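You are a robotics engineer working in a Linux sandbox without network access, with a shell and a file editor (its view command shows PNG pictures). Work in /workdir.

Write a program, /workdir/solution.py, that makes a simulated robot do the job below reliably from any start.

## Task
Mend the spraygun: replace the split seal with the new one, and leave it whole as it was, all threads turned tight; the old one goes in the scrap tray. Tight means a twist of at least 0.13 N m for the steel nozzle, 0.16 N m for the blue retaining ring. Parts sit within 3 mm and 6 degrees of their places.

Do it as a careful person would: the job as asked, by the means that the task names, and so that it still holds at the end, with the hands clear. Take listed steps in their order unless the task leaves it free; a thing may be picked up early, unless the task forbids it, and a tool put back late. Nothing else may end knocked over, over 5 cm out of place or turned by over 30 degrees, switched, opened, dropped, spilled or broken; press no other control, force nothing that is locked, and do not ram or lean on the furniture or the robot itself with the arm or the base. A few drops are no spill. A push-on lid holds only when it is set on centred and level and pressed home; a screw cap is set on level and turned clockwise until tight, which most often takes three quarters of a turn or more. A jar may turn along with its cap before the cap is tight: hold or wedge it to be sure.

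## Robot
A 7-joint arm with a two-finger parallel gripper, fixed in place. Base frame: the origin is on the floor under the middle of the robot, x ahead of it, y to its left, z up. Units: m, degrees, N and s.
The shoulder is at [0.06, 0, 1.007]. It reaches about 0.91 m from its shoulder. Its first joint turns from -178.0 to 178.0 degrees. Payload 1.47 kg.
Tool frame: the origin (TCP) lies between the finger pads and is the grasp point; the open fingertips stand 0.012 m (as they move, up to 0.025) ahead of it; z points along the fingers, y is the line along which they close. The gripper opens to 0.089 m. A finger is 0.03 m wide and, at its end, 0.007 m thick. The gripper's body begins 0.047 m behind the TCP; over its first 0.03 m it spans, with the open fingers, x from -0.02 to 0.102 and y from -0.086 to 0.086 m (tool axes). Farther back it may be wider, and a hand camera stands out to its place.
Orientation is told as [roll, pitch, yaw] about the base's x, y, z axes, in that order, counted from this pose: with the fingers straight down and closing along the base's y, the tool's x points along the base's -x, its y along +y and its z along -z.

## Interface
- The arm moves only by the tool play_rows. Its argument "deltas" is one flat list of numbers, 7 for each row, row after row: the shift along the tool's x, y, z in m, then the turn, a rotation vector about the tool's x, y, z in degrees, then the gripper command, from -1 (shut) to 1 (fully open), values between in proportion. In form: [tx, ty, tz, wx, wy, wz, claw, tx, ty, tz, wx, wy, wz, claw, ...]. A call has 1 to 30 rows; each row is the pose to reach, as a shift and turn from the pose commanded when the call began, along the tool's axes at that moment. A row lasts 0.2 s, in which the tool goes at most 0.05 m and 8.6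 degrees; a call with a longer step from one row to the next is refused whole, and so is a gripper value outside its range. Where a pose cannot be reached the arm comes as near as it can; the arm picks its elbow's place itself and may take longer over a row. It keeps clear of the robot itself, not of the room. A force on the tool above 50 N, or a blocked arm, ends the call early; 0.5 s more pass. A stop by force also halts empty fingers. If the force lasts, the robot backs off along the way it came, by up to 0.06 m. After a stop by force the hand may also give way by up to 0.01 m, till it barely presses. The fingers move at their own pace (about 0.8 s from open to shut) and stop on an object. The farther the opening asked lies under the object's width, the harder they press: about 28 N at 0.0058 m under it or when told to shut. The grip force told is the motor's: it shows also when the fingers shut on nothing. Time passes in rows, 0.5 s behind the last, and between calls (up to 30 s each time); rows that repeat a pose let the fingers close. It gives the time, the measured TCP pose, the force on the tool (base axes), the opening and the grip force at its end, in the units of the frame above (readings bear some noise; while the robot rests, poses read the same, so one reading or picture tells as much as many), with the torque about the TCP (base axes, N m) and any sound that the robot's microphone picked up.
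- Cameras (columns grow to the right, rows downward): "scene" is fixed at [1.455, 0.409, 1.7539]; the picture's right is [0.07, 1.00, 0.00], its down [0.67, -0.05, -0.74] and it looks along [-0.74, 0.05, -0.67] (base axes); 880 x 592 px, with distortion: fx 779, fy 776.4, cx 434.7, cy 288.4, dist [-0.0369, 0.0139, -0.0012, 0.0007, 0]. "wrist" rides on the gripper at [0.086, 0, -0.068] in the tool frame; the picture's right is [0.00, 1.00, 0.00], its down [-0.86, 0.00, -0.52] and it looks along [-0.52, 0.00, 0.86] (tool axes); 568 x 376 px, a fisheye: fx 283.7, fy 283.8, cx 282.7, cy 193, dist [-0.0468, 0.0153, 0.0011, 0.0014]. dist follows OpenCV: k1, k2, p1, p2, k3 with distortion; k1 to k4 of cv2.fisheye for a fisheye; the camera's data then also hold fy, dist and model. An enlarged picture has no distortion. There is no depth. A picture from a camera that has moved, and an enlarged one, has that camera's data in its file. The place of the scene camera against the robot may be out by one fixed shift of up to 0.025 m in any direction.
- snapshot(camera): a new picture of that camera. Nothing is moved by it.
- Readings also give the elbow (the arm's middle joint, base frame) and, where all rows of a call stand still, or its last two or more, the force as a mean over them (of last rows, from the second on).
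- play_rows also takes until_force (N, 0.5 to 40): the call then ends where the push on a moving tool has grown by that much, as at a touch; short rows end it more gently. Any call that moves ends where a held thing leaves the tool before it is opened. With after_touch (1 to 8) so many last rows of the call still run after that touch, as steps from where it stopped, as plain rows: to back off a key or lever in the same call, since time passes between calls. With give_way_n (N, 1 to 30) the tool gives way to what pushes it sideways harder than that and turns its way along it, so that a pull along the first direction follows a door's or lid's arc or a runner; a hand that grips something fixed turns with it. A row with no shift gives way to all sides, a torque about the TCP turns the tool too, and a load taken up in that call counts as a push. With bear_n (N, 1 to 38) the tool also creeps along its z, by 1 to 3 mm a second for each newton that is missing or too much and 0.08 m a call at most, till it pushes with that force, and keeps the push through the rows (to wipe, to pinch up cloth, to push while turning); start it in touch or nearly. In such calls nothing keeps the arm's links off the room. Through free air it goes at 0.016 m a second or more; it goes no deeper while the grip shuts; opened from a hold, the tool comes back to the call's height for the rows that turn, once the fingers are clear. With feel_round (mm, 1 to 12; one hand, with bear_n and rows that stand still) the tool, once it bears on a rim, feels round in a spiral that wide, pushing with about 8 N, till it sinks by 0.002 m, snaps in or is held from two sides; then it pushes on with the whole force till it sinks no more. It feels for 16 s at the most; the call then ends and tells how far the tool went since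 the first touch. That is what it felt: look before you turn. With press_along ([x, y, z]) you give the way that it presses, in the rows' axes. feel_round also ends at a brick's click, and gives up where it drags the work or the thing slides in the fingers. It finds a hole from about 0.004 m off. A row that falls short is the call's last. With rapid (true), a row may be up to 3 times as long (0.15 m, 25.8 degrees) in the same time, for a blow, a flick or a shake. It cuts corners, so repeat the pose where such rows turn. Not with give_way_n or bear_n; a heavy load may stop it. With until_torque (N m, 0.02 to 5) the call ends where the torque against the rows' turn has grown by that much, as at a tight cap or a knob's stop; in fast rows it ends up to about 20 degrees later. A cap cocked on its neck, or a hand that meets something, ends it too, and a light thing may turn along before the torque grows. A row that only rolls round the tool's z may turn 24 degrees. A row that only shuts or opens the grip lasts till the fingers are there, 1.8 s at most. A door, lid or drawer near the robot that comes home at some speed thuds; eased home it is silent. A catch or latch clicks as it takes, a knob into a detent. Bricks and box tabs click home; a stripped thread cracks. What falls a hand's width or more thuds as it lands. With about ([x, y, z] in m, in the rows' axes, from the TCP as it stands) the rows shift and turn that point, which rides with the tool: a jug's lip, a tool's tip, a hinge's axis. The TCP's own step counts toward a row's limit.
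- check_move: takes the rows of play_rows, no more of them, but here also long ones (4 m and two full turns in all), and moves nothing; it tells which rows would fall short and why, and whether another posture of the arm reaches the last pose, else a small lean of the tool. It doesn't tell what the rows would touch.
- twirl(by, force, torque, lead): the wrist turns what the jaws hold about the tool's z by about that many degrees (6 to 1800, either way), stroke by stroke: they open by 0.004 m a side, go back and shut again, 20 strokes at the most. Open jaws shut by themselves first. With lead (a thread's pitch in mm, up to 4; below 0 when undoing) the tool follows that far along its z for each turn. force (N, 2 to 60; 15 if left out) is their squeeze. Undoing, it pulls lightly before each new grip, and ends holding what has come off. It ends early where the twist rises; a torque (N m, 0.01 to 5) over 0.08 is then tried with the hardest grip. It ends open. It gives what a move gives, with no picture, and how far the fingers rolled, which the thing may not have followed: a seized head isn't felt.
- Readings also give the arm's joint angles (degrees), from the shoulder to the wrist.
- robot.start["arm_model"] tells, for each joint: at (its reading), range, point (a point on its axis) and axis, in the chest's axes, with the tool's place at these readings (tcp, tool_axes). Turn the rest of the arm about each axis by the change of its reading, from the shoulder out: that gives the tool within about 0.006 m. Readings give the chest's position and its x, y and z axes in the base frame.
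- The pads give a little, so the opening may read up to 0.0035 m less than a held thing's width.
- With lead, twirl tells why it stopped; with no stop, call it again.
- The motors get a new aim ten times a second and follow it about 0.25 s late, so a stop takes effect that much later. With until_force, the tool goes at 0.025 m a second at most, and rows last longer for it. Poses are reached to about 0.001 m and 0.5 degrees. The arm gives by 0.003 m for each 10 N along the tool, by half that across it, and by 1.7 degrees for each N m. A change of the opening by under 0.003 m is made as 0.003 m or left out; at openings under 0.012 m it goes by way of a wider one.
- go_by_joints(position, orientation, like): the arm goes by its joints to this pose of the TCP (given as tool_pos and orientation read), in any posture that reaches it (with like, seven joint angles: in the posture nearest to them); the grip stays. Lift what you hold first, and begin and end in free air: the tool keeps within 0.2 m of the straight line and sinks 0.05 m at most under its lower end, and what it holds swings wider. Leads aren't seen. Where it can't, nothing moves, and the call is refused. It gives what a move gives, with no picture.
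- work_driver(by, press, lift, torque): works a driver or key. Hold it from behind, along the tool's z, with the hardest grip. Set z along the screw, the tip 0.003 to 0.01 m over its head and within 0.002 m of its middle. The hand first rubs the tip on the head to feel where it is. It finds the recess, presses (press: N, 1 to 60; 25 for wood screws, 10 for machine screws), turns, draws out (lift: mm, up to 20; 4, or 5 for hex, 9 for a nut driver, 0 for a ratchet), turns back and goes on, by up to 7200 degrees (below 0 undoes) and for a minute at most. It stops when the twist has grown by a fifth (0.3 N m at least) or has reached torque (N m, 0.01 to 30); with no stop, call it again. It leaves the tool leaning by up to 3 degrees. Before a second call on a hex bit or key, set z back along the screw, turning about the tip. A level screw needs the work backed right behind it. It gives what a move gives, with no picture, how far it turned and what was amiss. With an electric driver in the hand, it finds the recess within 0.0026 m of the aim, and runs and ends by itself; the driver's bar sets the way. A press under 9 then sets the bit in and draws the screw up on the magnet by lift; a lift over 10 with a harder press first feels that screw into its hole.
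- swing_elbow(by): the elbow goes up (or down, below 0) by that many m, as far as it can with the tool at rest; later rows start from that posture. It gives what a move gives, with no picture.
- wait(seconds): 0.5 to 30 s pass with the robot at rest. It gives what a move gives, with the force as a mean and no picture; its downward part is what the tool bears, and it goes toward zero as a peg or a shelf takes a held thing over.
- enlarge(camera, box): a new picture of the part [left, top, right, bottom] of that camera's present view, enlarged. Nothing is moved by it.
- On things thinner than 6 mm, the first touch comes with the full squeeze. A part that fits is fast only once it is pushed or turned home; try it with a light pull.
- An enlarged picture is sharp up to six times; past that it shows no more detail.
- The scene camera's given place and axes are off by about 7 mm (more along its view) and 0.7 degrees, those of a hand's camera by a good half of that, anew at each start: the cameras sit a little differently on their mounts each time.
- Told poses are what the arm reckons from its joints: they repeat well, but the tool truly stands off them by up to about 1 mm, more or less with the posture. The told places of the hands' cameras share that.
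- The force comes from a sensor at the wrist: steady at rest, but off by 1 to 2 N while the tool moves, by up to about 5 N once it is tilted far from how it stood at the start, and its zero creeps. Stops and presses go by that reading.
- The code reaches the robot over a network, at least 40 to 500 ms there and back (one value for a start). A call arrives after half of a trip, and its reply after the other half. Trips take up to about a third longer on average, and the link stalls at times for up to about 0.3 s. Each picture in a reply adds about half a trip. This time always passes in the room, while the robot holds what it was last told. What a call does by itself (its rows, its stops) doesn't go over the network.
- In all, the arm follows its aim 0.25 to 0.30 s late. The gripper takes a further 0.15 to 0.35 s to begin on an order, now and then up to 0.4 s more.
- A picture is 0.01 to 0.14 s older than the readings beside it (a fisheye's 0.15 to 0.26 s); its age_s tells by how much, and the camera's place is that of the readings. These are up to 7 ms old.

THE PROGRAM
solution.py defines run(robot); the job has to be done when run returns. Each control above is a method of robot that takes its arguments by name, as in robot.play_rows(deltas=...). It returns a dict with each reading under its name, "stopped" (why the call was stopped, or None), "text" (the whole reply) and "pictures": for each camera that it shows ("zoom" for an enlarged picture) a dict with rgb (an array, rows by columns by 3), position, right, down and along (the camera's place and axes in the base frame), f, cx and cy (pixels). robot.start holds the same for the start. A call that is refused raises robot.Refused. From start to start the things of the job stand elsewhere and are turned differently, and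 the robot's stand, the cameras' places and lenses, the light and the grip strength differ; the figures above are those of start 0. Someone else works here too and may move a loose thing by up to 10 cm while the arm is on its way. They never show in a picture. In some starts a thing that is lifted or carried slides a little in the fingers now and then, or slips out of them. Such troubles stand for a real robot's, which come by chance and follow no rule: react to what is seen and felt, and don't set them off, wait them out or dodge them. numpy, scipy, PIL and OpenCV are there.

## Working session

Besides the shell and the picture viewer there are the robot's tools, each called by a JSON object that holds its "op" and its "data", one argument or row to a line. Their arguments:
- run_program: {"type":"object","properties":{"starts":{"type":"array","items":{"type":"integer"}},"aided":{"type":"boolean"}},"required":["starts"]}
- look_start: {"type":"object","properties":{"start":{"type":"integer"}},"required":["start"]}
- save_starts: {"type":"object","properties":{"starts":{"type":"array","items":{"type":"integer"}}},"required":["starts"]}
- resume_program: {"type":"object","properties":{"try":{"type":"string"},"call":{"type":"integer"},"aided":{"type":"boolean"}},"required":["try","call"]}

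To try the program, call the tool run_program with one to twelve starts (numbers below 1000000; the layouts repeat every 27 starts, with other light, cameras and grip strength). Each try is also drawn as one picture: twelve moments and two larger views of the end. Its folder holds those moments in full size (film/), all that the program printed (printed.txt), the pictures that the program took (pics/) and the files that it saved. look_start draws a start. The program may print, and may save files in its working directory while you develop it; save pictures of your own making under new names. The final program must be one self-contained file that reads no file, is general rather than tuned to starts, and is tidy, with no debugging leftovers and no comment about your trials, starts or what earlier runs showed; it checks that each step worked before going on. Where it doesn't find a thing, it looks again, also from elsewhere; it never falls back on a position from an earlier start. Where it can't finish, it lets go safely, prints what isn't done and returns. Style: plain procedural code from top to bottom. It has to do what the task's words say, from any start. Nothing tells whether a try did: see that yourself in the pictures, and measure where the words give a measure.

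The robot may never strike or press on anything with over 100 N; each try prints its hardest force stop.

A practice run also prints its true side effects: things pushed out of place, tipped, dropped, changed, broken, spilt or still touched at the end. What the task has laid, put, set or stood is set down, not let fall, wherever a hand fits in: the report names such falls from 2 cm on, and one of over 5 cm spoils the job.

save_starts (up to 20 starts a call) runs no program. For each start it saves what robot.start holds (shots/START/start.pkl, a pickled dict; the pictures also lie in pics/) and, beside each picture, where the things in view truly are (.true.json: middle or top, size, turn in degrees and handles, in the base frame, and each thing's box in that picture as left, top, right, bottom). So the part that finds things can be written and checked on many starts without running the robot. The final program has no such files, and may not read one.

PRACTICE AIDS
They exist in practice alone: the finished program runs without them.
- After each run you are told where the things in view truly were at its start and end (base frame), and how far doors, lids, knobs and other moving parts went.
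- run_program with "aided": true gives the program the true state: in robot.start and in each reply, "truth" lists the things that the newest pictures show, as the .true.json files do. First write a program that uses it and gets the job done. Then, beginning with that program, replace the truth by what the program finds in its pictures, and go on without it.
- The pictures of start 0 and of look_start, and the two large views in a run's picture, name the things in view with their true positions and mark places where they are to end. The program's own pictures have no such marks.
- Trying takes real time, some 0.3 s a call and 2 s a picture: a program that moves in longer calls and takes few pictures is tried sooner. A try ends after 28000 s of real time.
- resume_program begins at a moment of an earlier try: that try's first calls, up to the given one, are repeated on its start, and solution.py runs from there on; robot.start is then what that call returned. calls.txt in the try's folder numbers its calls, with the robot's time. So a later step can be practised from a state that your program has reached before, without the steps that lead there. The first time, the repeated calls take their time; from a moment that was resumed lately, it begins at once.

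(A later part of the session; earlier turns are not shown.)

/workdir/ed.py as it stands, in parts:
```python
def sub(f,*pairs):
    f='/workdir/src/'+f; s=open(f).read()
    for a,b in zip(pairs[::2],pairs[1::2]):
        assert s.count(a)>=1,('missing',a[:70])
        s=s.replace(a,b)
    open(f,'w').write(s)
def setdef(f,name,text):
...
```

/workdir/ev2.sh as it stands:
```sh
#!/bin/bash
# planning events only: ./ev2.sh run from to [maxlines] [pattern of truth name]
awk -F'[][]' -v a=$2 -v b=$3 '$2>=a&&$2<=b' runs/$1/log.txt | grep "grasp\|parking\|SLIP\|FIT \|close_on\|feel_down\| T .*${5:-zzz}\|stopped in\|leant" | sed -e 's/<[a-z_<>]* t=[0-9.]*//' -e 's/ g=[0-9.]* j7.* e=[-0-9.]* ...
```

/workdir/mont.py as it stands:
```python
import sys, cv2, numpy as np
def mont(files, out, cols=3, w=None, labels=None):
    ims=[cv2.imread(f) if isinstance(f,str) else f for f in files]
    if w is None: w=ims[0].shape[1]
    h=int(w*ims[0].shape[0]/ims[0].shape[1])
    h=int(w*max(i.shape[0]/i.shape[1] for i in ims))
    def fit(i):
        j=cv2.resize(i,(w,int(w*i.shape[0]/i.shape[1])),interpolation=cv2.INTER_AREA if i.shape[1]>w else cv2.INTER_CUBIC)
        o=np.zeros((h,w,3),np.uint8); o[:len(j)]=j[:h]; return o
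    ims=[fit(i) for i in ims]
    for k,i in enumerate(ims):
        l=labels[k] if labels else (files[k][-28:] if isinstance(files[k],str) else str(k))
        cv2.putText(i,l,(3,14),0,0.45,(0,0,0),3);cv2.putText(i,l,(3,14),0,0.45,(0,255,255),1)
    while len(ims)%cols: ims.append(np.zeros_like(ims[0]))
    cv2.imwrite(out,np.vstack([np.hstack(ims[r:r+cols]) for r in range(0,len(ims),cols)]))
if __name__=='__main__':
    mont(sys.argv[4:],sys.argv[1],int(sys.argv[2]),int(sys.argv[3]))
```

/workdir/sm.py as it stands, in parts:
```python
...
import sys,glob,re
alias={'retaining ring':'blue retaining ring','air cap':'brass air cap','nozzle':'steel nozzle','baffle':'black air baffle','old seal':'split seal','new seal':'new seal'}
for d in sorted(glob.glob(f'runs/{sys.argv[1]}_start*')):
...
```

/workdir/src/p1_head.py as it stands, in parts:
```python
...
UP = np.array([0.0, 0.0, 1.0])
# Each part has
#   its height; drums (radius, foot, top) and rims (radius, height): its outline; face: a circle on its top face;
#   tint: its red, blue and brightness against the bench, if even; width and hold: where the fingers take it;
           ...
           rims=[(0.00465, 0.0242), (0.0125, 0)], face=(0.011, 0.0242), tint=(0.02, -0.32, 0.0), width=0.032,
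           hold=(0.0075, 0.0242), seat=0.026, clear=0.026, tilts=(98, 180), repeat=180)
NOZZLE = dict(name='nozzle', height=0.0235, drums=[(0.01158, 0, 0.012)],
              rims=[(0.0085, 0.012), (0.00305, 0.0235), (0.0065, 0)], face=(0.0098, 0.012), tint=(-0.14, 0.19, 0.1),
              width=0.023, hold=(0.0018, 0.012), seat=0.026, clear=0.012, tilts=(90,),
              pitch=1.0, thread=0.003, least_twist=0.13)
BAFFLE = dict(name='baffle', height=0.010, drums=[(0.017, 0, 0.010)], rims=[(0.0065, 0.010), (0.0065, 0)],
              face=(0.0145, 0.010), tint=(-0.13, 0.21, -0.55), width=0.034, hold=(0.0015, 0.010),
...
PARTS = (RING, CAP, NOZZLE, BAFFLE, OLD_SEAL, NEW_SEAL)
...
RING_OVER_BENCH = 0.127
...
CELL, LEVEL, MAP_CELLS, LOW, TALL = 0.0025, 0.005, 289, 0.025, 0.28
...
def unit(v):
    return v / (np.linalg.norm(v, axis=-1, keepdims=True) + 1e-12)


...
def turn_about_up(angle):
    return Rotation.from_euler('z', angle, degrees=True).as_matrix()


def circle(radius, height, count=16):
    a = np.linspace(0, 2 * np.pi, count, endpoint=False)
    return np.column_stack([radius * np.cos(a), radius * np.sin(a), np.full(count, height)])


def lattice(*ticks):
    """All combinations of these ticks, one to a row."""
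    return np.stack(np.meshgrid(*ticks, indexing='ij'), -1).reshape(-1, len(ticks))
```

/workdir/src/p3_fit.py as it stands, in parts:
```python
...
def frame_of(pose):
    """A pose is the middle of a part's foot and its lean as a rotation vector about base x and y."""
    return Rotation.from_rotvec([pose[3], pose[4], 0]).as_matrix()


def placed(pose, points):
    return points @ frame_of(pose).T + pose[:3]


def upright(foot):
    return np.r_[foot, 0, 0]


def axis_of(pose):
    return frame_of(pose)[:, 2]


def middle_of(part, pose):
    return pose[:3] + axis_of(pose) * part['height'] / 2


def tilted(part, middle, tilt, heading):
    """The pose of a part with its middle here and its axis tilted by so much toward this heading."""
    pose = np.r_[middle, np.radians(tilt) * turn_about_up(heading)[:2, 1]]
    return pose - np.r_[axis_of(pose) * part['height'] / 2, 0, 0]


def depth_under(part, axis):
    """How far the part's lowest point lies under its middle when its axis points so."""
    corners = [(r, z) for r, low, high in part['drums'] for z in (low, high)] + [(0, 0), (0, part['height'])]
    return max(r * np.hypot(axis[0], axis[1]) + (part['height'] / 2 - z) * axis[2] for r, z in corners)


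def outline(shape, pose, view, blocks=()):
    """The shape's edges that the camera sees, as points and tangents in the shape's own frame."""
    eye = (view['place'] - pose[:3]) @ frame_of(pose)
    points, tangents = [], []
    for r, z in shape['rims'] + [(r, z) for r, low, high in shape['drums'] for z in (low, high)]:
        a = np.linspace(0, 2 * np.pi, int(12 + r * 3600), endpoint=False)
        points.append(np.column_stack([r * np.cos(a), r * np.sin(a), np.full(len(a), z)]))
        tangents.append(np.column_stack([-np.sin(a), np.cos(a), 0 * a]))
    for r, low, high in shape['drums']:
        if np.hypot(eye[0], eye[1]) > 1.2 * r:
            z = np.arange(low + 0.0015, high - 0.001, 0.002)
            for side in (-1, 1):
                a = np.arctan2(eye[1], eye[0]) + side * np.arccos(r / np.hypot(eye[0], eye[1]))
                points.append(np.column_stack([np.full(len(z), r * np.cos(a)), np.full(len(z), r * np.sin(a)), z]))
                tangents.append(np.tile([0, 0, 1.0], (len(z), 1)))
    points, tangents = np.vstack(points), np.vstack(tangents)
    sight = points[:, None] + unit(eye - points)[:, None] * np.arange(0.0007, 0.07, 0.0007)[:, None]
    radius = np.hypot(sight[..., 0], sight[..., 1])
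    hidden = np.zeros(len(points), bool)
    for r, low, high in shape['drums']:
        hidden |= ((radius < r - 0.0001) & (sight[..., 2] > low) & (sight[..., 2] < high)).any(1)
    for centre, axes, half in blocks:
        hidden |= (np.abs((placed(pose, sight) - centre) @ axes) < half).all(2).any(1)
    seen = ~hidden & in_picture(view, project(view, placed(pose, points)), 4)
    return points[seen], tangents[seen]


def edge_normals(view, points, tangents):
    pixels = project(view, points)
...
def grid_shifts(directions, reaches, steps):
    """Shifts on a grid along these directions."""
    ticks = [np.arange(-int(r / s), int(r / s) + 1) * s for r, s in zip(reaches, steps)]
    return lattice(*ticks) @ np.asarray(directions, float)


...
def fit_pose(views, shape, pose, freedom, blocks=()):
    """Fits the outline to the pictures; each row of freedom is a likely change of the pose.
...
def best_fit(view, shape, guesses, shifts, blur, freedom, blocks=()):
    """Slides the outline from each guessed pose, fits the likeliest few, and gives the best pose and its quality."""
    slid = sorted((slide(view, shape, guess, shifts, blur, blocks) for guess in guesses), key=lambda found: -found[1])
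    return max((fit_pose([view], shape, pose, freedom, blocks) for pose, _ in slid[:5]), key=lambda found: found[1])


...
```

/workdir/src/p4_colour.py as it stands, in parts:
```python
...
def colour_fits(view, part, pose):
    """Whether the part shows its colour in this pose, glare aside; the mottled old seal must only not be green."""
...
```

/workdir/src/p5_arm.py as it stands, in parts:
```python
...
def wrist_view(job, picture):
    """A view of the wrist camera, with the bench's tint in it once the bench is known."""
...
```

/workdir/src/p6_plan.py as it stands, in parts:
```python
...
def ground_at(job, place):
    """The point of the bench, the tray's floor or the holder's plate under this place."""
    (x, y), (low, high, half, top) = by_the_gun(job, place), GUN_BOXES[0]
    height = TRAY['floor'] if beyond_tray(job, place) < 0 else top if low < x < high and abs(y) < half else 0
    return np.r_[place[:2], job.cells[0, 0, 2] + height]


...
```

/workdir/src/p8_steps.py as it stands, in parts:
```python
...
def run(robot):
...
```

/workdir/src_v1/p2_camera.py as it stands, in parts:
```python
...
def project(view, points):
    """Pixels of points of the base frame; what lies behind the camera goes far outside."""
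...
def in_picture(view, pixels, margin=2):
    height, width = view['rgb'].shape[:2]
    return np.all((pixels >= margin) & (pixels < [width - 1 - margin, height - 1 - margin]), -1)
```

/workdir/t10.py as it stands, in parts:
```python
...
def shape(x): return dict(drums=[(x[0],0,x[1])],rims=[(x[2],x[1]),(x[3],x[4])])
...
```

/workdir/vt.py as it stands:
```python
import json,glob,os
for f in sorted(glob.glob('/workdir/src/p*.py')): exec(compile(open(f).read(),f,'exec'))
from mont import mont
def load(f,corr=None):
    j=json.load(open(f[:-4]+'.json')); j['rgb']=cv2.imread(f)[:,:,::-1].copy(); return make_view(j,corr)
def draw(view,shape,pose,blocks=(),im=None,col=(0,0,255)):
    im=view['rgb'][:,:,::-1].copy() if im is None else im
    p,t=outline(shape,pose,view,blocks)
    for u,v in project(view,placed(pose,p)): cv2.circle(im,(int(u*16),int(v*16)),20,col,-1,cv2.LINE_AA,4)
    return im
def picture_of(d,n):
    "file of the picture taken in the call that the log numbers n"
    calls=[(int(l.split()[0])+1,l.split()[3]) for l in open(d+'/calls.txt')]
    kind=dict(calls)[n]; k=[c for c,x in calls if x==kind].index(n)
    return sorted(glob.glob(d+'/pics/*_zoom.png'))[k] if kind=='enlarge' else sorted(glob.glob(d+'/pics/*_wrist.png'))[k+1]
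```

```bash
cd /workdir && ./ev2.sh 020_start62 194 340 30 cap; echo;  ./ev2.sh 020_start69 258 400 50 nozzle
```

```text
[194] T brass air cap [0.056, 0.6, 0.965] -156.0 45 [0.936, 0.994]
[195] T brass air cap [0.118, 0.662, 0.757] -106.0 99 [0.727, 0.786]
[202] FIT gun air cap [0.1904 0.6295 0.8884] q 0.24
[206] FIT bench air cap [0.117 0.661 0.7399] q 0.41
[211] FIT bench air cap [0.1006 0.6655 0.7583 0.2596 1.7022] q 0.93
[211] grasp -0.0447 air cap lean -16.0 off -0.004 axis [-0.91 -0.07 0.42] w (0.032, 0.04) -4.4439 0.056 True
[217] FIT bench air cap [0.1006 0.665 0.7594 0.2609 1.7058] q 0.99
[218] . take_from_bench p=[0.1077, 0.6633, 0.8404] o=[0.3, -16.0, -4.5] F=[-0.4, 0.0, 0.0] w=0.056 stop 30
[219] grasp -0.0401 air cap lean 45.0 off 0.011 axis [0.57 0.2 0.79] w (0.032, 0.04) -176.9439 0.049 True
[226] FIT bench air cap [0.1004 0.664 0.7581 0.2678 1.704 ] q 0.95
[229] FIT bench air cap [0.1006 0.6653 0.7584 0.2665 1.7042] q 0.98
[231] . feel_down p=[0.0885, 0.6614, 0.7984] o=[-0.7, 44.9, -177.4] F=[-2.0, -0.3, 0.1] w=0.0489 stop 5
[232] grasp -0.0444 air cap lean 45.0 off 0.011 axis [0.58 0.2 0.79] w (0.032, 0.04) -176.9439 0.049 True
[237] FIT bench air cap [0.1005 0.664 0.7583 0.2667 1.7044] q 0.96
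[240] FIT bench air cap [0.1009 0.6649 0.7589 0.2674 1.7042] q 0.98
[242] . feel_down p=[0.0885, 0.6616, 0.7982] o=[0.1, 45.2, -176.7] F=[-2.1, -0.5, 0.5] w=0.0489 stop 6
[243] grasp -0.0455 air cap lean 0.0 off 0.0 axis [-0.97 0.18 0.15] w (0.032, 0.04) -19.4439 0.056 True
[251] FIT bench air cap [0.101 0.6656 0.7593 0.2605 1.7061] q 0.97
[252] . take_from_bench p=[0.1185, 0.6627, 0.8481] o=[0.1, 0.1, -19.6] F=[-0.9, -0.2, 0.3] w=0.056 stop 28
[253] grasp -0.0471 air cap lean -28.0 off 0.008 axis [-0.78 -0.2 0.59] w (0.032, 0.04) 3.0561 0.056 True
[261] FIT bench air cap [0.1007 0.6644 0.7592 0.2631 1.7054] q 0.98
[262] . take_from_bench p=[0.1147, 0.6622, 0.8425] o=[0.4, -28.1, 3.1] F=[-0.1, -0.4, 1.5] w=0.056 stop 29
[263] grasp -0.047 air cap lean 0.0 off -0.011 axis [-0.07 0.99 0.15] w (0.0242, 0.038) -94.4439 0.054 True
[270] FIT bench air cap [0.1006 0.6655 0.7588 0.2629 1.7044] q 0.86
[271] . take_from_bench p=[0.1194, 0.6743, 0.855] o=[0.0, -0.3, -94.6] F=[-0.3, -0.3, -0.1] w=0.0528 stop 26
[272] grasp -0.0469 air cap lean 28.0 off 0.004 axis [0.78 0.2 0.59] w (0.032, 0.04) -176.9439 0.056 True
[279] FIT bench air cap [0.1003 0.6649 0.7573 0.264 1.7029] q 0.98
[280] . take_from_bench p=[0.1026, 0.6615, 0.8363] o=[-0.5, 27.9, -177.0] F=[0.2, 0.3, -0.6] w=0.056 stop 30
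[281] grasp -0.0489 air cap lean 0.0 off -0.004 axis [-0.97 -0.2 0.15] w (0.032, 0.04) 3.0561 0.049 True
[288] FIT bench air cap [0.1009 0.6659 0.7593 0.2584 1.7061] q 0.98

[258] T steel nozzle [0.533, -0.017, 0.962] 99.0 20 [0.946, 0.977]
[259] T steel nozzle [0.493, -0.113, 0.752] -126.0 90 [0.737, 0.767]
[265] FIT gun nozzle [ 0.5795 -0.0409 0.8936 ] q 0.3
[269] FIT bench nozzle [0.5788 0.1083 0.7395] q 0.16
[270] FIT bench nozzle [ 0.5894 -0.1009 0.7397 ] q 0.32
[271] FIT bench nozzle [0.8211 0.1563 0.7396] q 0.12
[276] FIT bench nozzle [ 0.4861 -0.1081 0.7558 0.8968 1.3246] q 0.87
[276] grasp 0.0028 nozzle lean 0.0 off 0.011 axis [-0.14 -0.99 0.03] w (0.012, 0.025500000000000002) -312.1647 0.0415 False
[281] FIT bench retaining ring [ 0.472 -0.1462 0.7393 ] q 0.87
[282] FIT bench nozzle [ 0.4924 -0.1079 0.7396 ] q 0.37
[285] FIT bench nozzle [0.6025 0.0403 0.7396] q 0.23
[286] FIT bench nozzle [ 0.6335 -0.0078 0.7396 ] q 0.17
[287] FIT bench nozzle [ 0.5397 -0.0831 0.7476 ] q 0.23
[292] FIT bench nozzle [ 0.4851 -0.1097 0.7562 0.8957 1.3276] q 0.85
[292] grasp 0.0043 nozzle lean -16.0 off 0.011 axis [-0. -1. 0.03] w (0.012, 0.025500000000000002) -304.6647 0.0415 False
[298] FIT bench nozzle [ 0.4812 -0.1131 0.7549 0.8693 1.3265] q 0.56
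[298] grasp 0.0022 nozzle lean -16.0 off 0.011 axis [-0.02 -1. 0.02] w (0.012, 0.025500000000000002) -304.6647 0.0415 False
[302] FIT bench nozzle [ 0.4934 -0.1128 0.7398 ] q 0.32
[305] FIT bench nozzle [0.65 0.0138 0.7396] q 0.16
[306] FIT bench nozzle [0.8652 0.1013 0.7394] q 0.27
[307] FIT bench nozzle [0.5908 0.116 0.7397] q 0.28
[313] FIT bench nozzle [ 0.4836 -0.1115 0.7569 0.8893 1.3333] q 0.81
[313] grasp 0.0008 nozzle lean 0.0 off 0.008 axis [-0.15 -0.99 0.03] w (0.012, 0.025500000000000002) -312.1647 0.0415 False
[318] FIT bench nozzle [ 0.4928 -0.1105 0.7394 ] q 0.32
[321] FIT bench nozzle [0.6033 0.0426 0.7396] q 0.21
[322] FIT bench nozzle [ 0.6376 -0.0045 0.7395 ] q 0.18
[323] FIT bench nozzle [ 0.5787 -0.0969 0.7397 ] q 0.38
[328] FIT bench nozzle [ 0.4836 -0.1115 0.7565 0.8864 1.3321] q 0.78
[328] grasp -0.0039 nozzle lean -16.0 off 0.011 axis [-0.13 -0.99 0.07] w (0.012, 0.025500000000000002) -312.1647 0.0415 False
[333] FIT bench nozzle [ 0.4819 -0.1115 0.754 0.8756 1.2975] q 0.66
[335] FIT bench nozzle [ 0.4914 -0.1095 0.7393 ] q 0.3
[339] FIT bench nozzle [0.656 0.0122 0.7396] q 0.14
[340] FIT bench nozzle [0.614 0.0499 0.7395] q 0.21
[341] FIT bench nozzle [0.5929 0.1149 0.7395] q 0.2
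[346] FIT bench nozzle [ 0.4858 -0.1084 0.7551 0.8956 1.324 ] q 0.88
[346] grasp -0.0046 nozzle lean 0.0 off 0.011 axis [-0.01 -1. 0.03] w (0.012, 0.025500000000000002) -304.6647 0.0415 False
[352] FIT bench nozzle [ 0.4935 -0.1085 0.7396 ] q 0.36
[355] FIT bench nozzle [ 0.6294 -0.0049 0.7395 ] q 0.2
[356] FIT bench nozzle [ 0.5788 -0.31 0.7397 ] q 0.13
[357] FIT bench nozzle [0.6336 0.0403 0.7397] q 0.23
[363] FIT bench nozzle [ 0.4856 -0.1086 0.7549 0.8955 1.3207] q 0.88
[363] grasp -0.001 nozzle lean 16.0 off 0.0 axis [0. 1. 0.03] w (0.012, 0.025500000000000002) -124.6647 0.0415 True
[370] FIT bench nozzle [ 0.4869 -0.1041 0.7542 0.8751 1.2856] q 0.86
[372] FIT bench nozzle [ 0.4845 -0.1057 0.7521 0.8553 1.2858] q 0.94
[374] . feel_down p=[0.4908, -0.1176, 0.7695] o=[0.0, 15.9, -124.6] F=[0.3, 0.1, 1.1] w=0.0416 
[375] . close_on p=[0.4911, -0.1176, 0.7703] o=[0.0, 15.9, -124.5] F=[1.1, 0.4, 2.3] w=0.0235 
[375] T steel nozzle [0.494, -0.113, 0.751] -121.0 91 [0.736, 0.766]
[376] . close_on p=[0.491, -0.1177, 0.7703] o=[0.0, 15.9, -124.5] F=[1.5, 0.4, 2.5] w=0.0235 
[377] T steel nozzle [0.494, -0.113, 0.956] -121.0 91 [0.941, 0.971]
[377] parking nozzle lean 16.0 off 0.0 axis [0. 1. 0.03] w (0.012, 0.025500000000000002) [ 0.4503 -0.0101 0.7396] -134.6647 0.1364
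```

```bash
cd /workdir && ls runs/020_start61/ | grep 'fit_1[2-4]' ; python3 - <<'E'
from vt import *
d='runs/020_start61'
fs=[picture_of(d,n) for n in (99,121,128,133,142,144)]
print(fs)
import subprocess
subprocess.run(['python3','mont.py','v/a.png','3','420']+fs)
E
```

```text
fit_121_bench_retaining_ring.jpg
fit_128_bench_retaining_ring.jpg
fit_132_bench_new_seal.jpg
fit_133_bench_retaining_ring.jpg
fit_137_bench_retaining_ring.jpg
fit_141_bench_new_seal.jpg
fit_142_bench_retaining_ring.jpg
fit_144_bench_retaining_ring.jpg
fit_149_bench_retaining_ring.jpg
['runs/020_start61/pics/116_zoom.png', 'runs/020_start61/pics/141_zoom.png', 'runs/020_start61/pics/148_zoom.png', 'runs/020_start61/pics/154_zoom.png', 'runs/020_start61/pics/163_zoom.png', 'runs/020_start61/pics/166_zoom.png']
```

View /workdir/v/a.png

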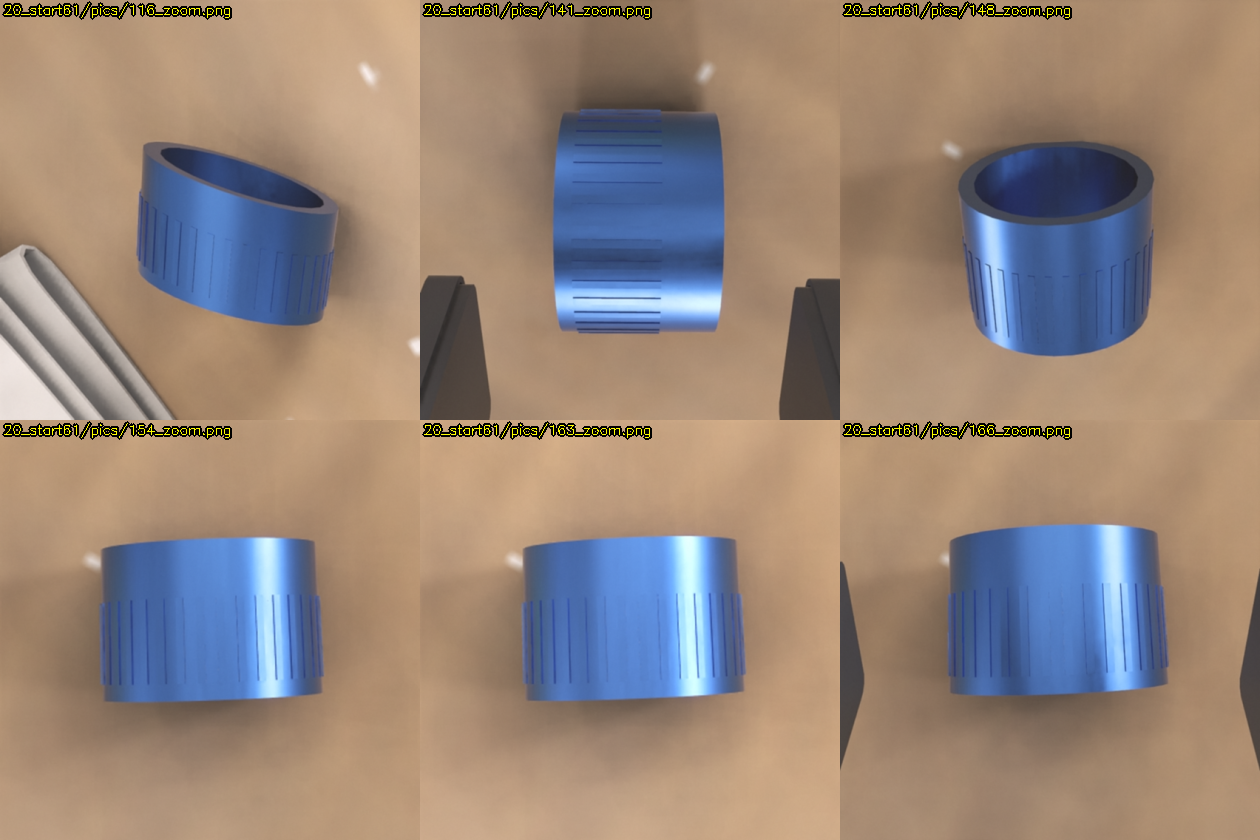

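```bash
cd /workdir && ./ev2.sh 020_start57 403 949 400 nozzle | grep -v 'FIT bench [a-mo-z]\|FIT bench new\|close_on\|feel_down\| q 0\.[0-4]' | awk '{ if ($2=="T") {t=$0; next} if ($2=="grasp"||$2=="SLIP"||$2=="parking") {if (t!=lt) print t; lt=t}; if ($2=="FIT") {f=$0; next}; if ($2=="grasp") print f; print}' | sed -e 's/steel nozzle//' -e 's/nozzle //' -e 's/ w (.*)//' | cut -c1-100 | head -90
```

```text
[404] T  [-0.006, 0.5, 0.752] 114.0 0 [0.74, 0.763]
[422] FIT bench [-0.0059 0.5027 0.7392 ] q 0.86
[422] grasp 0.0172 lean 0.0 off 0.0 axis [ 0. 0. -1.] -227.6667 0.039 False
[435] T  [-0.006, 0.5, 0.96] 115.0 0 [0.948, 0.972]
[436] parking lean -0.7 off 0.0 axis [-0.01 -0. -1. ] [0.3259 0.4735 0.7398] -237.6667 0.1529
[439] . travel p=[0.326, 0.4739, 0.9754] o=[-0.1, -0.5, 122.5] F=[0.8, -0.1, 0.2] w=0.0 stop 5: the 
[439] T  [0.328, 0.461, 0.752] 28.0 90 [0.738, 0.765]
[439] SLIP nozzle
[455] FIT bench [0.322 0.4689 0.7546 1.38 0.7254] q 0.85
[455] grasp 0.0104 lean -22.0 off 0.0 axis [ 0.92 -0.01 -0.39] -242.6667 0.0412 True
[470] FIT bench [0.3219 0.4691 0.7544 1.3806 0.7204] q 0.86
[470] grasp 0.0103 lean 0.0 off 0.0 axis [ 1. -0. -0.01] -242.6667 0.0412 False
[485] FIT bench [0.3197 0.4678 0.7564 1.3798 0.7237] q 0.82
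[485] grasp 0.0092 lean -8.0 off 0.0 axis [ 0.13 0.99 -0.03] -160.1667 0.0415 False
[491] FIT bench [0.3242 0.472 0.7565 1.4391 0.728 ] q 0.83
[491] grasp 0.0103 lean 0.0 off 0.0 axis [0.12 0.99 0.04] -160.1667 0.0415 False
[502] T  [0.325, 0.461, 0.959] 24.0 89 [0.945, 0.973]
[502] parking lean 0.0 off 0.0 axis [0.12 0.99 0.04] [0.3559 0.4835 0.7398] -137.6667 0.1475
[509] T  [0.351, 0.479, 0.752] 41.0 90 [0.739, 0.764]
[511] FIT bench [0.3441 0.4884 0.7529 1.1662 1.0255] q 0.89
[511] grasp 0.0103 lean 0.0 off 0.0 axis [-0.02 1. -0.02] -137.6667 0.0415 False
[523] T  [0.352, 0.479, 0.959] 43.0 90 [0.946, 0.971]
[523] parking lean 0.0 off 0.0 axis [-0.02 1. -0.02] [0.3559 0.4735 0.7398] -117.6667 0.1493
[530] T  [0.357, 0.476, 0.752] 63.0 90 [0.737, 0.767]
[532] FIT bench [0.3462 0.4816 0.7523 0.7316 1.3861] q 0.92
[532] grasp 0.0103 lean 0.0 off 0.0 axis [-0.05 1. -0. ] -115.1667 0.0415 False
[544] T  [0.357, 0.475, 0.959] 65.0 90 [0.944, 0.974]
[544] parking lean 0.0 off 0.0 axis [-0.05 1. -0. ] [0.3559 0.4735 0.7398] -117.6667 0.1502
[550] T  [0.356, 0.474, 0.752] 62.0 90 [0.736, 0.767]
[552] FIT bench [0.3463 0.4806 0.753 0.741 1.3699] q 0.95
[552] grasp 0.0103 lean 0.0 off 0.0 axis [-0.06 1. -0.01] -115.1667 0.0415 False
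[565] T  [0.355, 0.475, 0.96] 67.0 89 [0.944, 0.975]
[565] parking lean 0.0 off 0.0 axis [-0.06 1. -0.01] [0.3559 0.4735 0.7398] -117.6667 0.1504
[571] T  [0.349, 0.46, 0.752] -117.0 90 [0.735, 0.768]
[573] FIT bench [0.3408 0.4704 0.7509 0.7316 1.396 ] q 0.6
[573] grasp 0.0103 lean 0.0 off 0.0 axis [-0.04 1. 0.01] -115.1667 0.0415 False
[578] FIT bench [0.3388 0.4664 0.7539 0.7252 1.3862] q 0.92
[578] grasp 0.0103 lean 0.0 off 0.0 axis [-0.04 1. -0.01] -115.1667 0.0415 False
[589] T  [0.349, 0.459, 0.96] -115.0 90 [0.944, 0.976]
[589] parking lean 0.0 off 0.0 axis [-0.04 1. -0.01] [0.3559 0.4735 0.7398] -117.6667 0.1502
[595] T  [0.36, 0.479, 0.752] -117.0 90 [0.736, 0.767]
[597] FIT bench [0.3493 0.486 0.7527 0.7234 1.3823] q 0.93
[597] grasp 0.0103 lean 0.0 off 0.0 axis [-0.04 1. -0.01] -115.1667 0.0415 False
[610] T  [0.359, 0.48, 0.961] -117.0 90 [0.945, 0.976]
[610] parking lean 0.0 off 0.0 axis [-0.04 1. -0.01] [0.3559 0.4735 0.7398] -117.6667 0.1502
[616] T  [0.359, 0.479, 0.752] 62.0 90 [0.739, 0.764]
[618] FIT bench [0.3496 0.4859 0.7529 0.7584 1.3707] q 0.9
[618] grasp 0.0103 lean 0.0 off 0.0 axis [-0.07 1. -0. ] -115.1667 0.0415 False
[631] T  [0.36, 0.479, 0.959] 69.0 90 [0.947, 0.972]
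[631] parking lean 0.0 off 0.0 axis [-0.07 1. -0. ] [0.3559 0.4735 0.7398] -117.6667 0.1506
[637] T  [0.359, 0.48, 0.752] 62.0 90 [0.735, 0.768]
[639] FIT bench [0.3495 0.4858 0.7531 0.7359 1.3678] q 0.94
[639] grasp 0.0103 lean 0.0 off 0.0 axis [-0.05 1. -0.02] -115.1667 0.0415 False
[652] T  [0.36, 0.48, 0.96] 66.0 90 [0.943, 0.976]
[652] parking lean 0.0 off 0.0 axis [-0.05 1. -0.02] [0.3559 0.4735 0.7398] -117.6667 0.1504
[656] T  [0.356, 0.472, 0.751] 63.0 90 [0.735, 0.768]
[659] FIT bench [0.3456 0.4783 0.7524 0.7325 1.3828] q 0.93
[659] grasp 0.0103 lean 0.0 off 0.0 axis [-0.05 1. -0.01] -115.1667 0.0415 False
[671] T  [0.355, 0.473, 0.96] 64.0 90 [0.944, 0.977]
[671] parking lean 0.0 off 0.0 axis [-0.05 1. -0.01] [0.3559 0.4735 0.7398] -117.6667 0.1503
[676] T  [0.357, 0.474, 0.751] 61.0 90 [0.735, 0.767]
[678] FIT bench [0.3475 0.4808 0.7528 0.7377 1.3626] q 0.94
[678] grasp 0.0103 lean 0.0 off 0.0 axis [-0.06 1. -0.02] -115.1667 0.0415 False
[690] . travel p=[0.3574, 0.4743, 0.9576] o=[0.1, 0.2, -115.2] F=[-0.1, -0.2, 0.4] w=0.0 stop 7: the
[690] T  [0.316, 0.471, 0.751] -168.0 98 [0.734, 0.769]
[690] SLIP nozzle
[692] T  [0.353, 0.47, 0.752] 3.0 90 [0.735, 0.768]
[708] FIT bench [ 0.3529 0.4566 0.7532 -1.5465 -0.061 ] q 0.89
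[708] grasp 0.0141 lean -22.0 off 0.0 axis [ 0.91 -0.09 -0.39] -92.6667 0.0412 False
[725] FIT bench [ 0.349 0.4559 0.7562 -1.6171 0.0001] q 0.85
[725] grasp 0.0088 lean -22.0 off 0.0 axis [ 0.94 -0.05 -0.33] -92.6667 0.0412 False
[731] FIT bench [ 0.3539 0.4592 0.7515 -1.5725 -0.0543] q 0.79
[731] grasp 0.0098 lean -22.0 off 0.0 axis [ 0.93 0.05 -0.37] -85.1667 0.0412 False
[742] T  [0.352, 0.469, 0.956] 6.0 90 [0.94, 0.973]
[742] parking lean 45.0 off 0.0 axis [ 0.93 0.05 -0.37] [0.1059 0.5235 0.7398] -177.6667 0.1505
[749] T  [0.102, 0.523, 0.752] -133.0 0 [0.74, 0.763]
[751] FIT bench [0.1013 0.5245 0.7396] q 0.98
[751] grasp 0.0166 lean 0.0 off 0.0 axis [ 0. 0. -1.] -220.1667 0.039 False
[765] . travel p=[0.101, 0.5224, 0.9183] o=[0.2, 0.1, 139.9] F=[0.4, 0.4, -0.6] w=0.0 stop 6: the he
[765] T  [0.053, 0.47, 0.752] -19.0 90 [0.74, 0.763]
[765] SLIP nozzle
[794] FIT bench [ 0.0525 0.4729 0.7505 1.143 -1.0653] q 0.65
[794] grasp -0.0014 lean 0.0 off 0.011 axis [ 0.08 1. -0.01] -227.6667 0.0415 True
[800] FIT bench [ 0.0456 0.4609 0.7539 -1.1266 1.0824] q 0.91
[800] grasp 0.0112 lean -28.0 off -0.011 axis [ 0.88 0.06 -0.48] -130.1667 0.0412 False
[839] FIT bench [ 0.0428 0.4644 0.7519 -1.1531 1.0833] q 0.83
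[839] grasp 0.0058 lean -22.0 off -0.011 axis [ 0.93 0.05 -0.36] -130.1667 0.0412 False
[845] FIT bench [ 0.0594 0.4616 0.7534 -1.2391 -1.0985] q 0.65
[845] grasp 0.0063 lean -28.0 off -0.011 axis [ 0.89 -0.24 -0.38] -62.6667 0.0412 False
[851] FIT bench [ 0.0509 0.473 0.752 0.9641 -1.0768] q 0.69
```

```bash
cd /workdir && python3 mont.py v/a.png 4 330 runs/020_start57/fit_{455,485,511,573,708,725,794,845}_bench_nozzle.jpg runs/020_start69/fit_{276,298,333,372}_bench_nozzle.jpg
```

```text
(no output)
```

View /workdir/v/a.png

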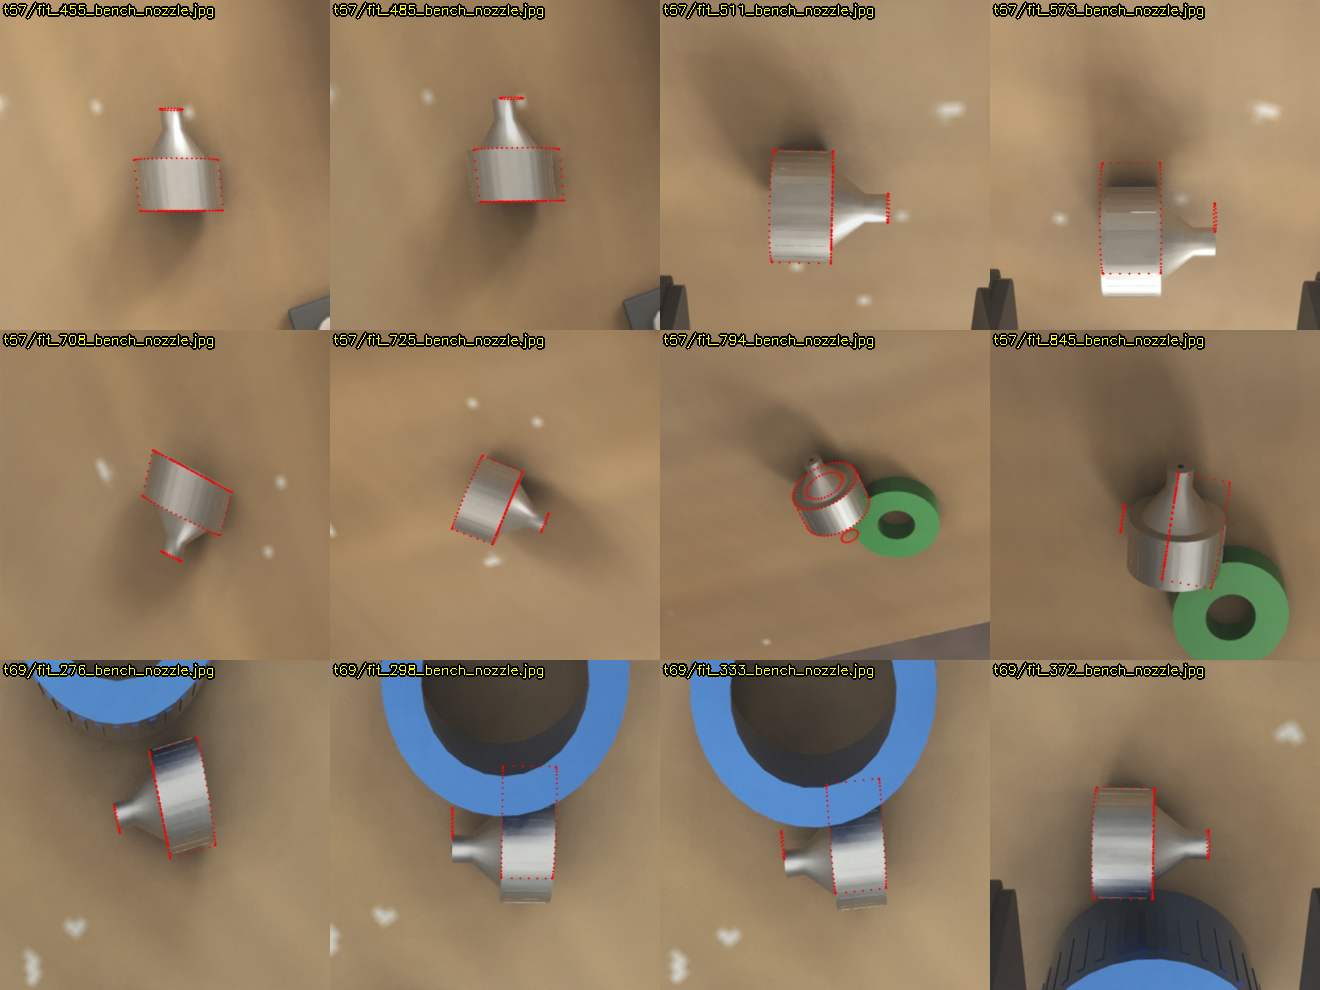

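```bash
cd /workdir && cp -r src src_v2 && cat ed.py && cat > ds.py <<'E'
"dataset of bench looks with the truth: records(run glob)"
import re,glob,pickle,numpy as np
from vt import *
ALIAS={'retaining ring':'blue retaining ring','air cap':'brass air cap','nozzle':'steel nozzle','baffle':'black air baffle','old seal':'split seal','new seal':'new seal'}
BY={p['name']:p for p in PARTS}
def nums(s): return np.array([float(x) for x in re.findall(r'-?\d+\.?\d*(?:e-?\d+)?',s)])
def records(pat):
    out=[]
    for d in sorted(glob.glob('runs/'+pat)):
        T={}; calls=[(int(l.split()[0])+1,l.split()[3]) for l in open(d+'/calls.txt')]
        zooms=dict(zip([c for c,x in calls if x=='enlarge'],sorted(glob.glob(d+'/pics/*_zoom.png'))))
        for l in open(d+'/log.txt'):
            n=int(l[1:l.index(']')])
            m=re.match(r'\[\d+\] +T (.*?) (\[.*?\]) (\S+) (\S+)',l)
            if m: T[m.group(1)]=(nums(m.group(2)),float(m.group(4)) if m.group(4)!='None' else 0)
            m=re.match(r'\[\d+\] FIT bench (.*?) (\[.*?\]) d (\[.*?\]) q (\S+)',l)
            if m and ALIAS[m.group(1)] in T and n in zooms:
                pose=nums(m.group(2)); place=pose[:3]-nums(m.group(3))/1000; c,tilt=T[ALIAS[m.group(1)]]
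                out.append(dict(d=d,n=n,file=zooms[n],name=m.group(1),place=place,c=c,tilt=tilt,pose=pose,q=float(m.group(4)),gap=np.linalg.norm((c-place)[:2])))
    return out
_jobs={}
def job_of(d):
    if d not in _jobs:
        job=SimpleNamespace(**pickle.load(open(d+'/job.pkl','rb'))); ticks=(np.arange(MAP_CELLS)-MAP_CELLS//2)*CELL
        job.cells=(job.gun+lattice(ticks,ticks,[-RING_OVER_BENCH])).reshape(MAP_CELLS,MAP_CELLS,3); _jobs[d]=job
    return _jobs[d]
def view_of(d,f):
    j=json.load(open(f[:-4]+'.json')); j['rgb']=cv2.imread(f)[:,:,::-1].copy(); return wrist_view(job_of(d),j)
if __name__=='__main__':
    R=records('020_*'); import collections
    print(len(R),sorted(collections.Counter((r['name'],'pos' if r['gap']<0.02 else 'neg',r['tilt']>20 and r['gap']<0.02) for r in R).items()))
E
python3 ds.py
```

```text
def sub(f,*pairs):
    f='/workdir/src/'+f; s=open(f).read()
    for a,b in zip(pairs[::2],pairs[1::2]):
        assert s.count(a)>=1,('missing',a[:70])
        s=s.replace(a,b)
    open(f,'w').write(s)
def setdef(f,name,text):
    "replace the top-level function name by text"
    import re
    f='/workdir/src/'+f; s=open(f).read()
    m=re.search(r'^def %s\(.*?(?=^\S|\Z)'%name,s,re.S|re.M)
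    # the match above stops at the next top-level line
    start=s.index('def %s('%name) if s.startswith('def %s('%name) else s.index('\ndef %s('%name)+1
    m=re.compile(r'\n(?=[^\s)])').search(s,start)
    end=m.start()+1 if m else len(s)
    open(f,'w').write(s[:start]+(text.strip('\n')+('\n\n\n' if m else '\n') if text.strip() else '')+s[end:])
1598 [(('air cap', 'neg', np.False_), 38), (('air cap', 'pos', False), 21), (('air cap', 'pos', np.True_), 63), (('baffle', 'neg', np.False_), 230), (('baffle', 'pos', False), 16), (('baffle', 'pos', np.True_), 8), (('new seal', 'neg', False), 41), (('new seal', 'pos', False), 96), (('new seal', 'pos', np.True_), 20), (('nozzle', 'neg', np.False_), 461), (('nozzle', 'pos', False), 34), (('nozzle', 'pos', np.True_), 130), (('old seal', 'neg', False), 128), (('old seal', 'pos', False), 38), (('old seal', 'pos', np.True_), 30), (('retaining ring', 'neg', np.False_), 179), (('retaining ring', 'pos', False), 9), (('retaining ring', 'pos', np.True_), 56)]
```

```bash
cd /workdir && python3 - <<'E'
from ed import *
sub('p1_head.py',
"#   its height; drums (radius, foot, top) and rims (radius, height): its outline; face: a circle on its top face;",
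"#   its height; drums (radius, foot, top), rims (radius, height) and cones (two rims each): its outline;\n#   face: a circle on its top face;",
"tilts=(98, 180), repeat=180)","tilts=(98, 131, 180), repeat=180)",
"""              rims=[(0.0085, 0.012), (0.00305, 0.0235), (0.0065, 0)], face=(0.0098, 0.012), tint=(-0.14, 0.19, 0.1),
              width=0.023, hold=(0.0018, 0.012), seat=0.026, clear=0.012, tilts=(90,),
""","""              rims=[(0.0085, 0.012), (0.00305, 0.0235), (0.0065, 0)],
              cones=[(0.0085, 0.012, 0.00305, 0.019), (0.00305, 0.019, 0.00305, 0.0235)], face=(0.0098, 0.012),
              tint=(-0.14, 0.19, 0.1), width=0.023, hold=(0.0018, 0.012), seat=0.026, clear=0.012, tilts=(90,),
""")
setdef('p3_fit.py','outline','''
def outline(shape, pose, view, blocks=()):
    """The shape's edges that the camera sees, as points and tangents in the shape's own frame."""
    eye = (view['place'] - pose[:3]) @ frame_of(pose)
    walls = [(r, low, r, high) for r, low, high in shape['drums']] + shape.get('cones', [])
    points, tangents = [], []
    for r, z in shape['rims'] + [(r, z) for r, low, high in shape['drums'] for z in (low, high)]:
        count = int(12 + r * 3600)
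        points.append(circle(r, z, count))
        tangents.append(np.cross(UP, circle(1, 0, count)))
    for r, low, r_top, high in walls:
        slope, z = (r_top - r) / (high - low), np.arange(low + 0.001, high - 0.0005, 0.0012)[:, None]
        cosine = (r + slope * (eye[2] - low)) / (np.hypot(eye[0], eye[1]) + 1e-9)
        for side in (-1, 1) if abs(cosine) < 0.83 else ():
            outward = turn_about_up(np.degrees(np.arctan2(eye[1], eye[0]) + side * np.arccos(cosine)))[:, 0]
            points.append(outward * (r + slope * (z - low)) + z * UP)
            tangents.append(np.tile(unit(UP + slope * outward), (len(z), 1)))
    points, tangents = np.vstack(points), np.vstack(tangents)
    sight = points[:, None] + unit(eye - points)[:, None] * np.arange(0.0007, 0.07, 0.0007)[:, None]
    radius, level = np.hypot(sight[..., 0], sight[..., 1]), sight[..., 2]
    hidden = np.zeros(len(points), bool)
    for r, low, r_top, high in walls:
        hidden |= (radius < np.interp(level, [low, high], [r, r_top], 0, 0) - 0.0001).any(1)
    for centre, axes, half in blocks:
        hidden |= (np.abs((placed(pose, sight) - centre) @ axes) < half).all(2).any(1)
    seen = ~hidden & in_picture(view, project(view, placed(pose, points)), 4)
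    return points[seen], tangents[seen]
''')
E
cat > /tmp/t1.py <<'E'
import sys; sys.path.insert(0,'/workdir')
from ds import *
R=[r for r in records('020_start57') if r['name']=='nozzle' and r['n'] in (511,532,552,597,618,639,455,708)]
ims=[]
for zc in (0.018,0.019,0.0195,0.020):
  for rc in (0.008,0.0085,0.009):
    N=dict(NOZZLE,cones=[(rc,0.012,0.00305,zc),(0.00305,zc,0.00305,0.0235)])
    print(zc,rc,np.round([fit_pose([view_of(r['d'],r['file'])],N,r['pose'],np.diag([0.003,0.003,0.002,0.08,0.08]))[1] for r in R],2))
E
python3 /tmp/t1.py
```

```text
0.018 0.008 [0.   0.   0.   0.   0.   0.06 0.   0.  ]
0.018 0.0085 [0.   0.   0.   0.   0.   0.06 0.   0.  ]
0.018 0.009 [0.   0.   0.   0.   0.   0.06 0.   0.  ]
0.019 0.008 [0.   0.   0.   0.   0.   0.06 0.   0.  ]
0.019 0.0085 [0.   0.   0.   0.   0.   0.06 0.   0.  ]
0.019 0.009 [0.   0.   0.   0.   0.   0.06 0.   0.  ]
0.0195 0.008 [0.   0.   0.   0.   0.   0.06 0.   0.  ]
0.0195 0.0085 [0.   0.   0.   0.   0.   0.06 0.   0.  ]
0.0195 0.009 [0.   0.   0.   0.   0.   0.06 0.   0.  ]
0.02 0.008 [0.   0.   0.   0.   0.   0.07 0.   0.  ]
0.02 0.0085 [0.   0.   0.   0.   0.   0.07 0.   0.  ]
0.02 0.009 [0.   0.   0.   0.   0.   0.07 0.   0.  ]
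```

```bash
cd /workdir && cat > /tmp/t1.py <<'E'
import sys; sys.path.insert(0,'/workdir')
from ds import *
R=[r for r in records('020_start57') if r['name']=='nozzle' and r['n'] in (511,532)]
for r in R:
    print(r, picture_of(r['d'],r['n']))
print(job_of(R[0]['d']).correction)
E
python3 /tmp/t1.py; ls runs/020_start57/pics/*_zoom.png | wc -l; grep -c enlarge runs/020_start57/calls.txt;  ls runs/020_start57/pics | sed -n '1,4p;$p'; ls runs/020_start57/pics | wc -l
```

```text
{'d': 'runs/020_start57', 'n': 511, 'file': 'runs/020_start57/pics/250_zoom.png', 'name': 'nozzle', 'place': array([0.3559, 0.4835, 0.7398]), 'c': array([0.351, 0.479, 0.752]), 'tilt': 90.0, 'pose': array([0.3441, 0.4884, 0.7529, 1.1662, 1.0255]), 'q': 0.89, 'gap': np.float64(0.006652818951391973)} runs/020_start57/pics/250_zoom.png
{'d': 'runs/020_start57', 'n': 532, 'file': 'runs/020_start57/pics/274_zoom.png', 'name': 'nozzle', 'place': array([0.3559, 0.4735, 0.7398]), 'c': array([0.357, 0.476, 0.752]), 'tilt': 90.0, 'pose': array([0.3462, 0.4816, 0.7523, 0.7316, 1.3861]), 'q': 0.92, 'gap': np.float64(0.0027313000567495307)} runs/020_start57/pics/274_zoom.png
[ 2.61158014e-05 -7.75572734e-04 -1.57988265e-03  9.21464694e-04
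 -6.20760874e-03  2.53135549e-03]
286
286
000_scene.json
000_scene.png
000_wrist.json
000_wrist.png
995_zoom.png
848
```

```bash
cd /workdir && sed -i "s#sorted(glob.glob(d+'/pics/\*_zoom.png'))#pics(d,'zoom')#; s#sorted(glob.glob(d+'/pics/\*_wrist.png'))#pics(d,'wrist')#" ds.py vt.py && cat >> vt.py <<'E'
def pics(d,kind): return sorted(glob.glob(f'{d}/pics/*_{kind}.png'),key=lambda f:int(os.path.basename(f).split('_')[0]))
E
cat > /tmp/t1.py <<'E'
import sys; sys.path.insert(0,'/workdir')
from ds import *
R=[r for r in records('020_start57') if r['name']=='nozzle' and r['n'] in (511,532,552,597,618,639,455,708)]
V=[view_of(r['d'],r['file']) for r in R]
for zc in (0.018,0.019,0.0195,0.020):
  for rc in (0.008,0.0085,0.009):
    N=dict(NOZZLE,cones=[(rc,0.012,0.00305,zc),(0.00305,zc,0.00305,0.0235)])
    print(zc,rc,np.round([fit_pose([v],N,r['pose'],np.diag([0.003,0.003,0.002,0.08,0.08]))[1] for r,v in zip(R,V)],2))
E
python3 /tmp/t1.py
```

```text
0.018 0.008 [0.84 0.85 0.89 0.9  0.9  0.89 0.9  0.87]
0.018 0.0085 [0.87 0.89 0.93 0.95 0.92 0.94 0.92 0.88]
0.018 0.009 [0.87 0.93 0.94 0.93 0.92 0.94 0.93 0.88]
0.019 0.008 [0.88 0.91 0.94 0.95 0.93 0.95 0.95 0.89]
0.019 0.0085 [0.88 0.96 0.95 0.94 0.94 0.95 0.95 0.89]
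0.019 0.009 [0.86 0.96 0.91 0.92 0.92 0.93 0.93 0.85]
0.0195 0.008 [0.89 0.95 0.94 0.93 0.93 0.96 0.95 0.88]
0.0195 0.0085 [0.87 0.97 0.94 0.94 0.93 0.94 0.94 0.87]
0.0195 0.009 [0.83 0.87 0.86 0.86 0.85 0.83 0.86 0.84]
0.02 0.008 [0.85 0.92 0.91 0.91 0.89 0.91 0.91 0.87]
0.02 0.0085 [0.84 0.91 0.89 0.89 0.86 0.88 0.88 0.85]
0.02 0.009 [0.82 0.85 0.83 0.84 0.82 0.82 0.83 0.84]
```

```bash
cd /workdir && python3 - <<'E'
from ed import *
setdef('p3_fit.py','fit_fallen','''
def fit_fallen(view, part, ground, perched):
    """The pose of a part that lies on the ground near this point or, if perched, leans or lies on something there."""
    attitudes = [(tilt, heading) for tilt in part['tilts'] for heading in range(0, 360 if tilt < 180 else 1, 10)]
    attitudes += [(0, 0)] + [(16, heading) for heading in range(0, 360 * perched, 45)]
    middle = ground + part['face'][1] / 2 * UP
    upward = (view['place'] - middle) / (view['place'] - middle)[2]
    heights = [depth_under(part, axis_of(tilted(part, middle, *attitude))) for attitude in attitudes]
    guesses = [tilted(part, middle + upward * (ground[2] + height - middle[2]), *attitude)
               for attitude, height in zip(attitudes, heights)]
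    shifts = grid_shifts(np.eye(3)[:2], (0.015, 0.015), (0.0015, 0.0015))
    if perched:
        shifts = np.vstack([shifts + upward * height for height in (0.001, 0.009, 0.022)])
    freedom = np.diag([0.003, 0.003, 0.002, 0.08, 0.08] if perched else [0.003, 0.003, 0.0002, 0.04, 0.04])
    return best_fit(view, part, guesses, shifts, 0.0009, freedom)
''')
E
cat > /tmp/t2.py <<'E'
import sys,time; sys.path.insert(0,'/workdir')
from ds import *
from multiprocessing import Pool
cv2.setNumThreads(1)
R=records('020_*'); seen=set(); S=[]
for r in R:
    j=json.load(open(r['file'][:-4]+'.json'))
    pos=r['gap']<0.02
    key=(r['d'],r['name'],tuple((r['c'] if pos else r['place']).round(2)),tuple((np.array(j['position'])/(0.04 if pos else 1)).round()))
    if key in seen or (pos and r['tilt']<20): continue
    seen.add(key); S.append(r)
neg=[r for r in S if r['gap']>=0.02]; neg.sort(key=lambda r:-r['q']); S=[r for r in S if r['gap']<0.02]+neg[:50]+neg[50::8]
def one(r):
    job=job_of(r['d']); v=view_of(r['d'],r['file']); part=BY[r['name']]; g=ground_at(job,r['place']); t=time.time()
    shifts = grid_shifts(np.eye(3)[:2], (0.009, 0.009), (0.0007, 0.0007))
    F=[best_fit(v, part, [upright(g)], shifts, 0.0005, np.diag([0.003, 0.003, 0.0004, 0, 0])[:3]),fit_fallen(v,part,g,False)]
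    F.append(fit_fallen(v,part,g,True) if F[1][1]<0.85 else F[1])
    return dict(r,F=[(p,q,1000*np.linalg.norm(middle_of(part,p)-r['c']),np.degrees(np.arccos(axis_of(p)[2])),colour_fits(v,part,p)) for p,q in F],t=time.time()-t)
print(len(S),flush=True)
with Pool(2) as P: out=P.map(one,S,4)
pickle.dump(out,open('/tmp/t2.pkl','wb'))
E
time OMP_NUM_THREADS=1 OPENBLAS_NUM_THREADS=1 python3 /tmp/t2.py
```

```text
308
real	9m22.571s
user	16m36.749s
sys	1m56.474s
```

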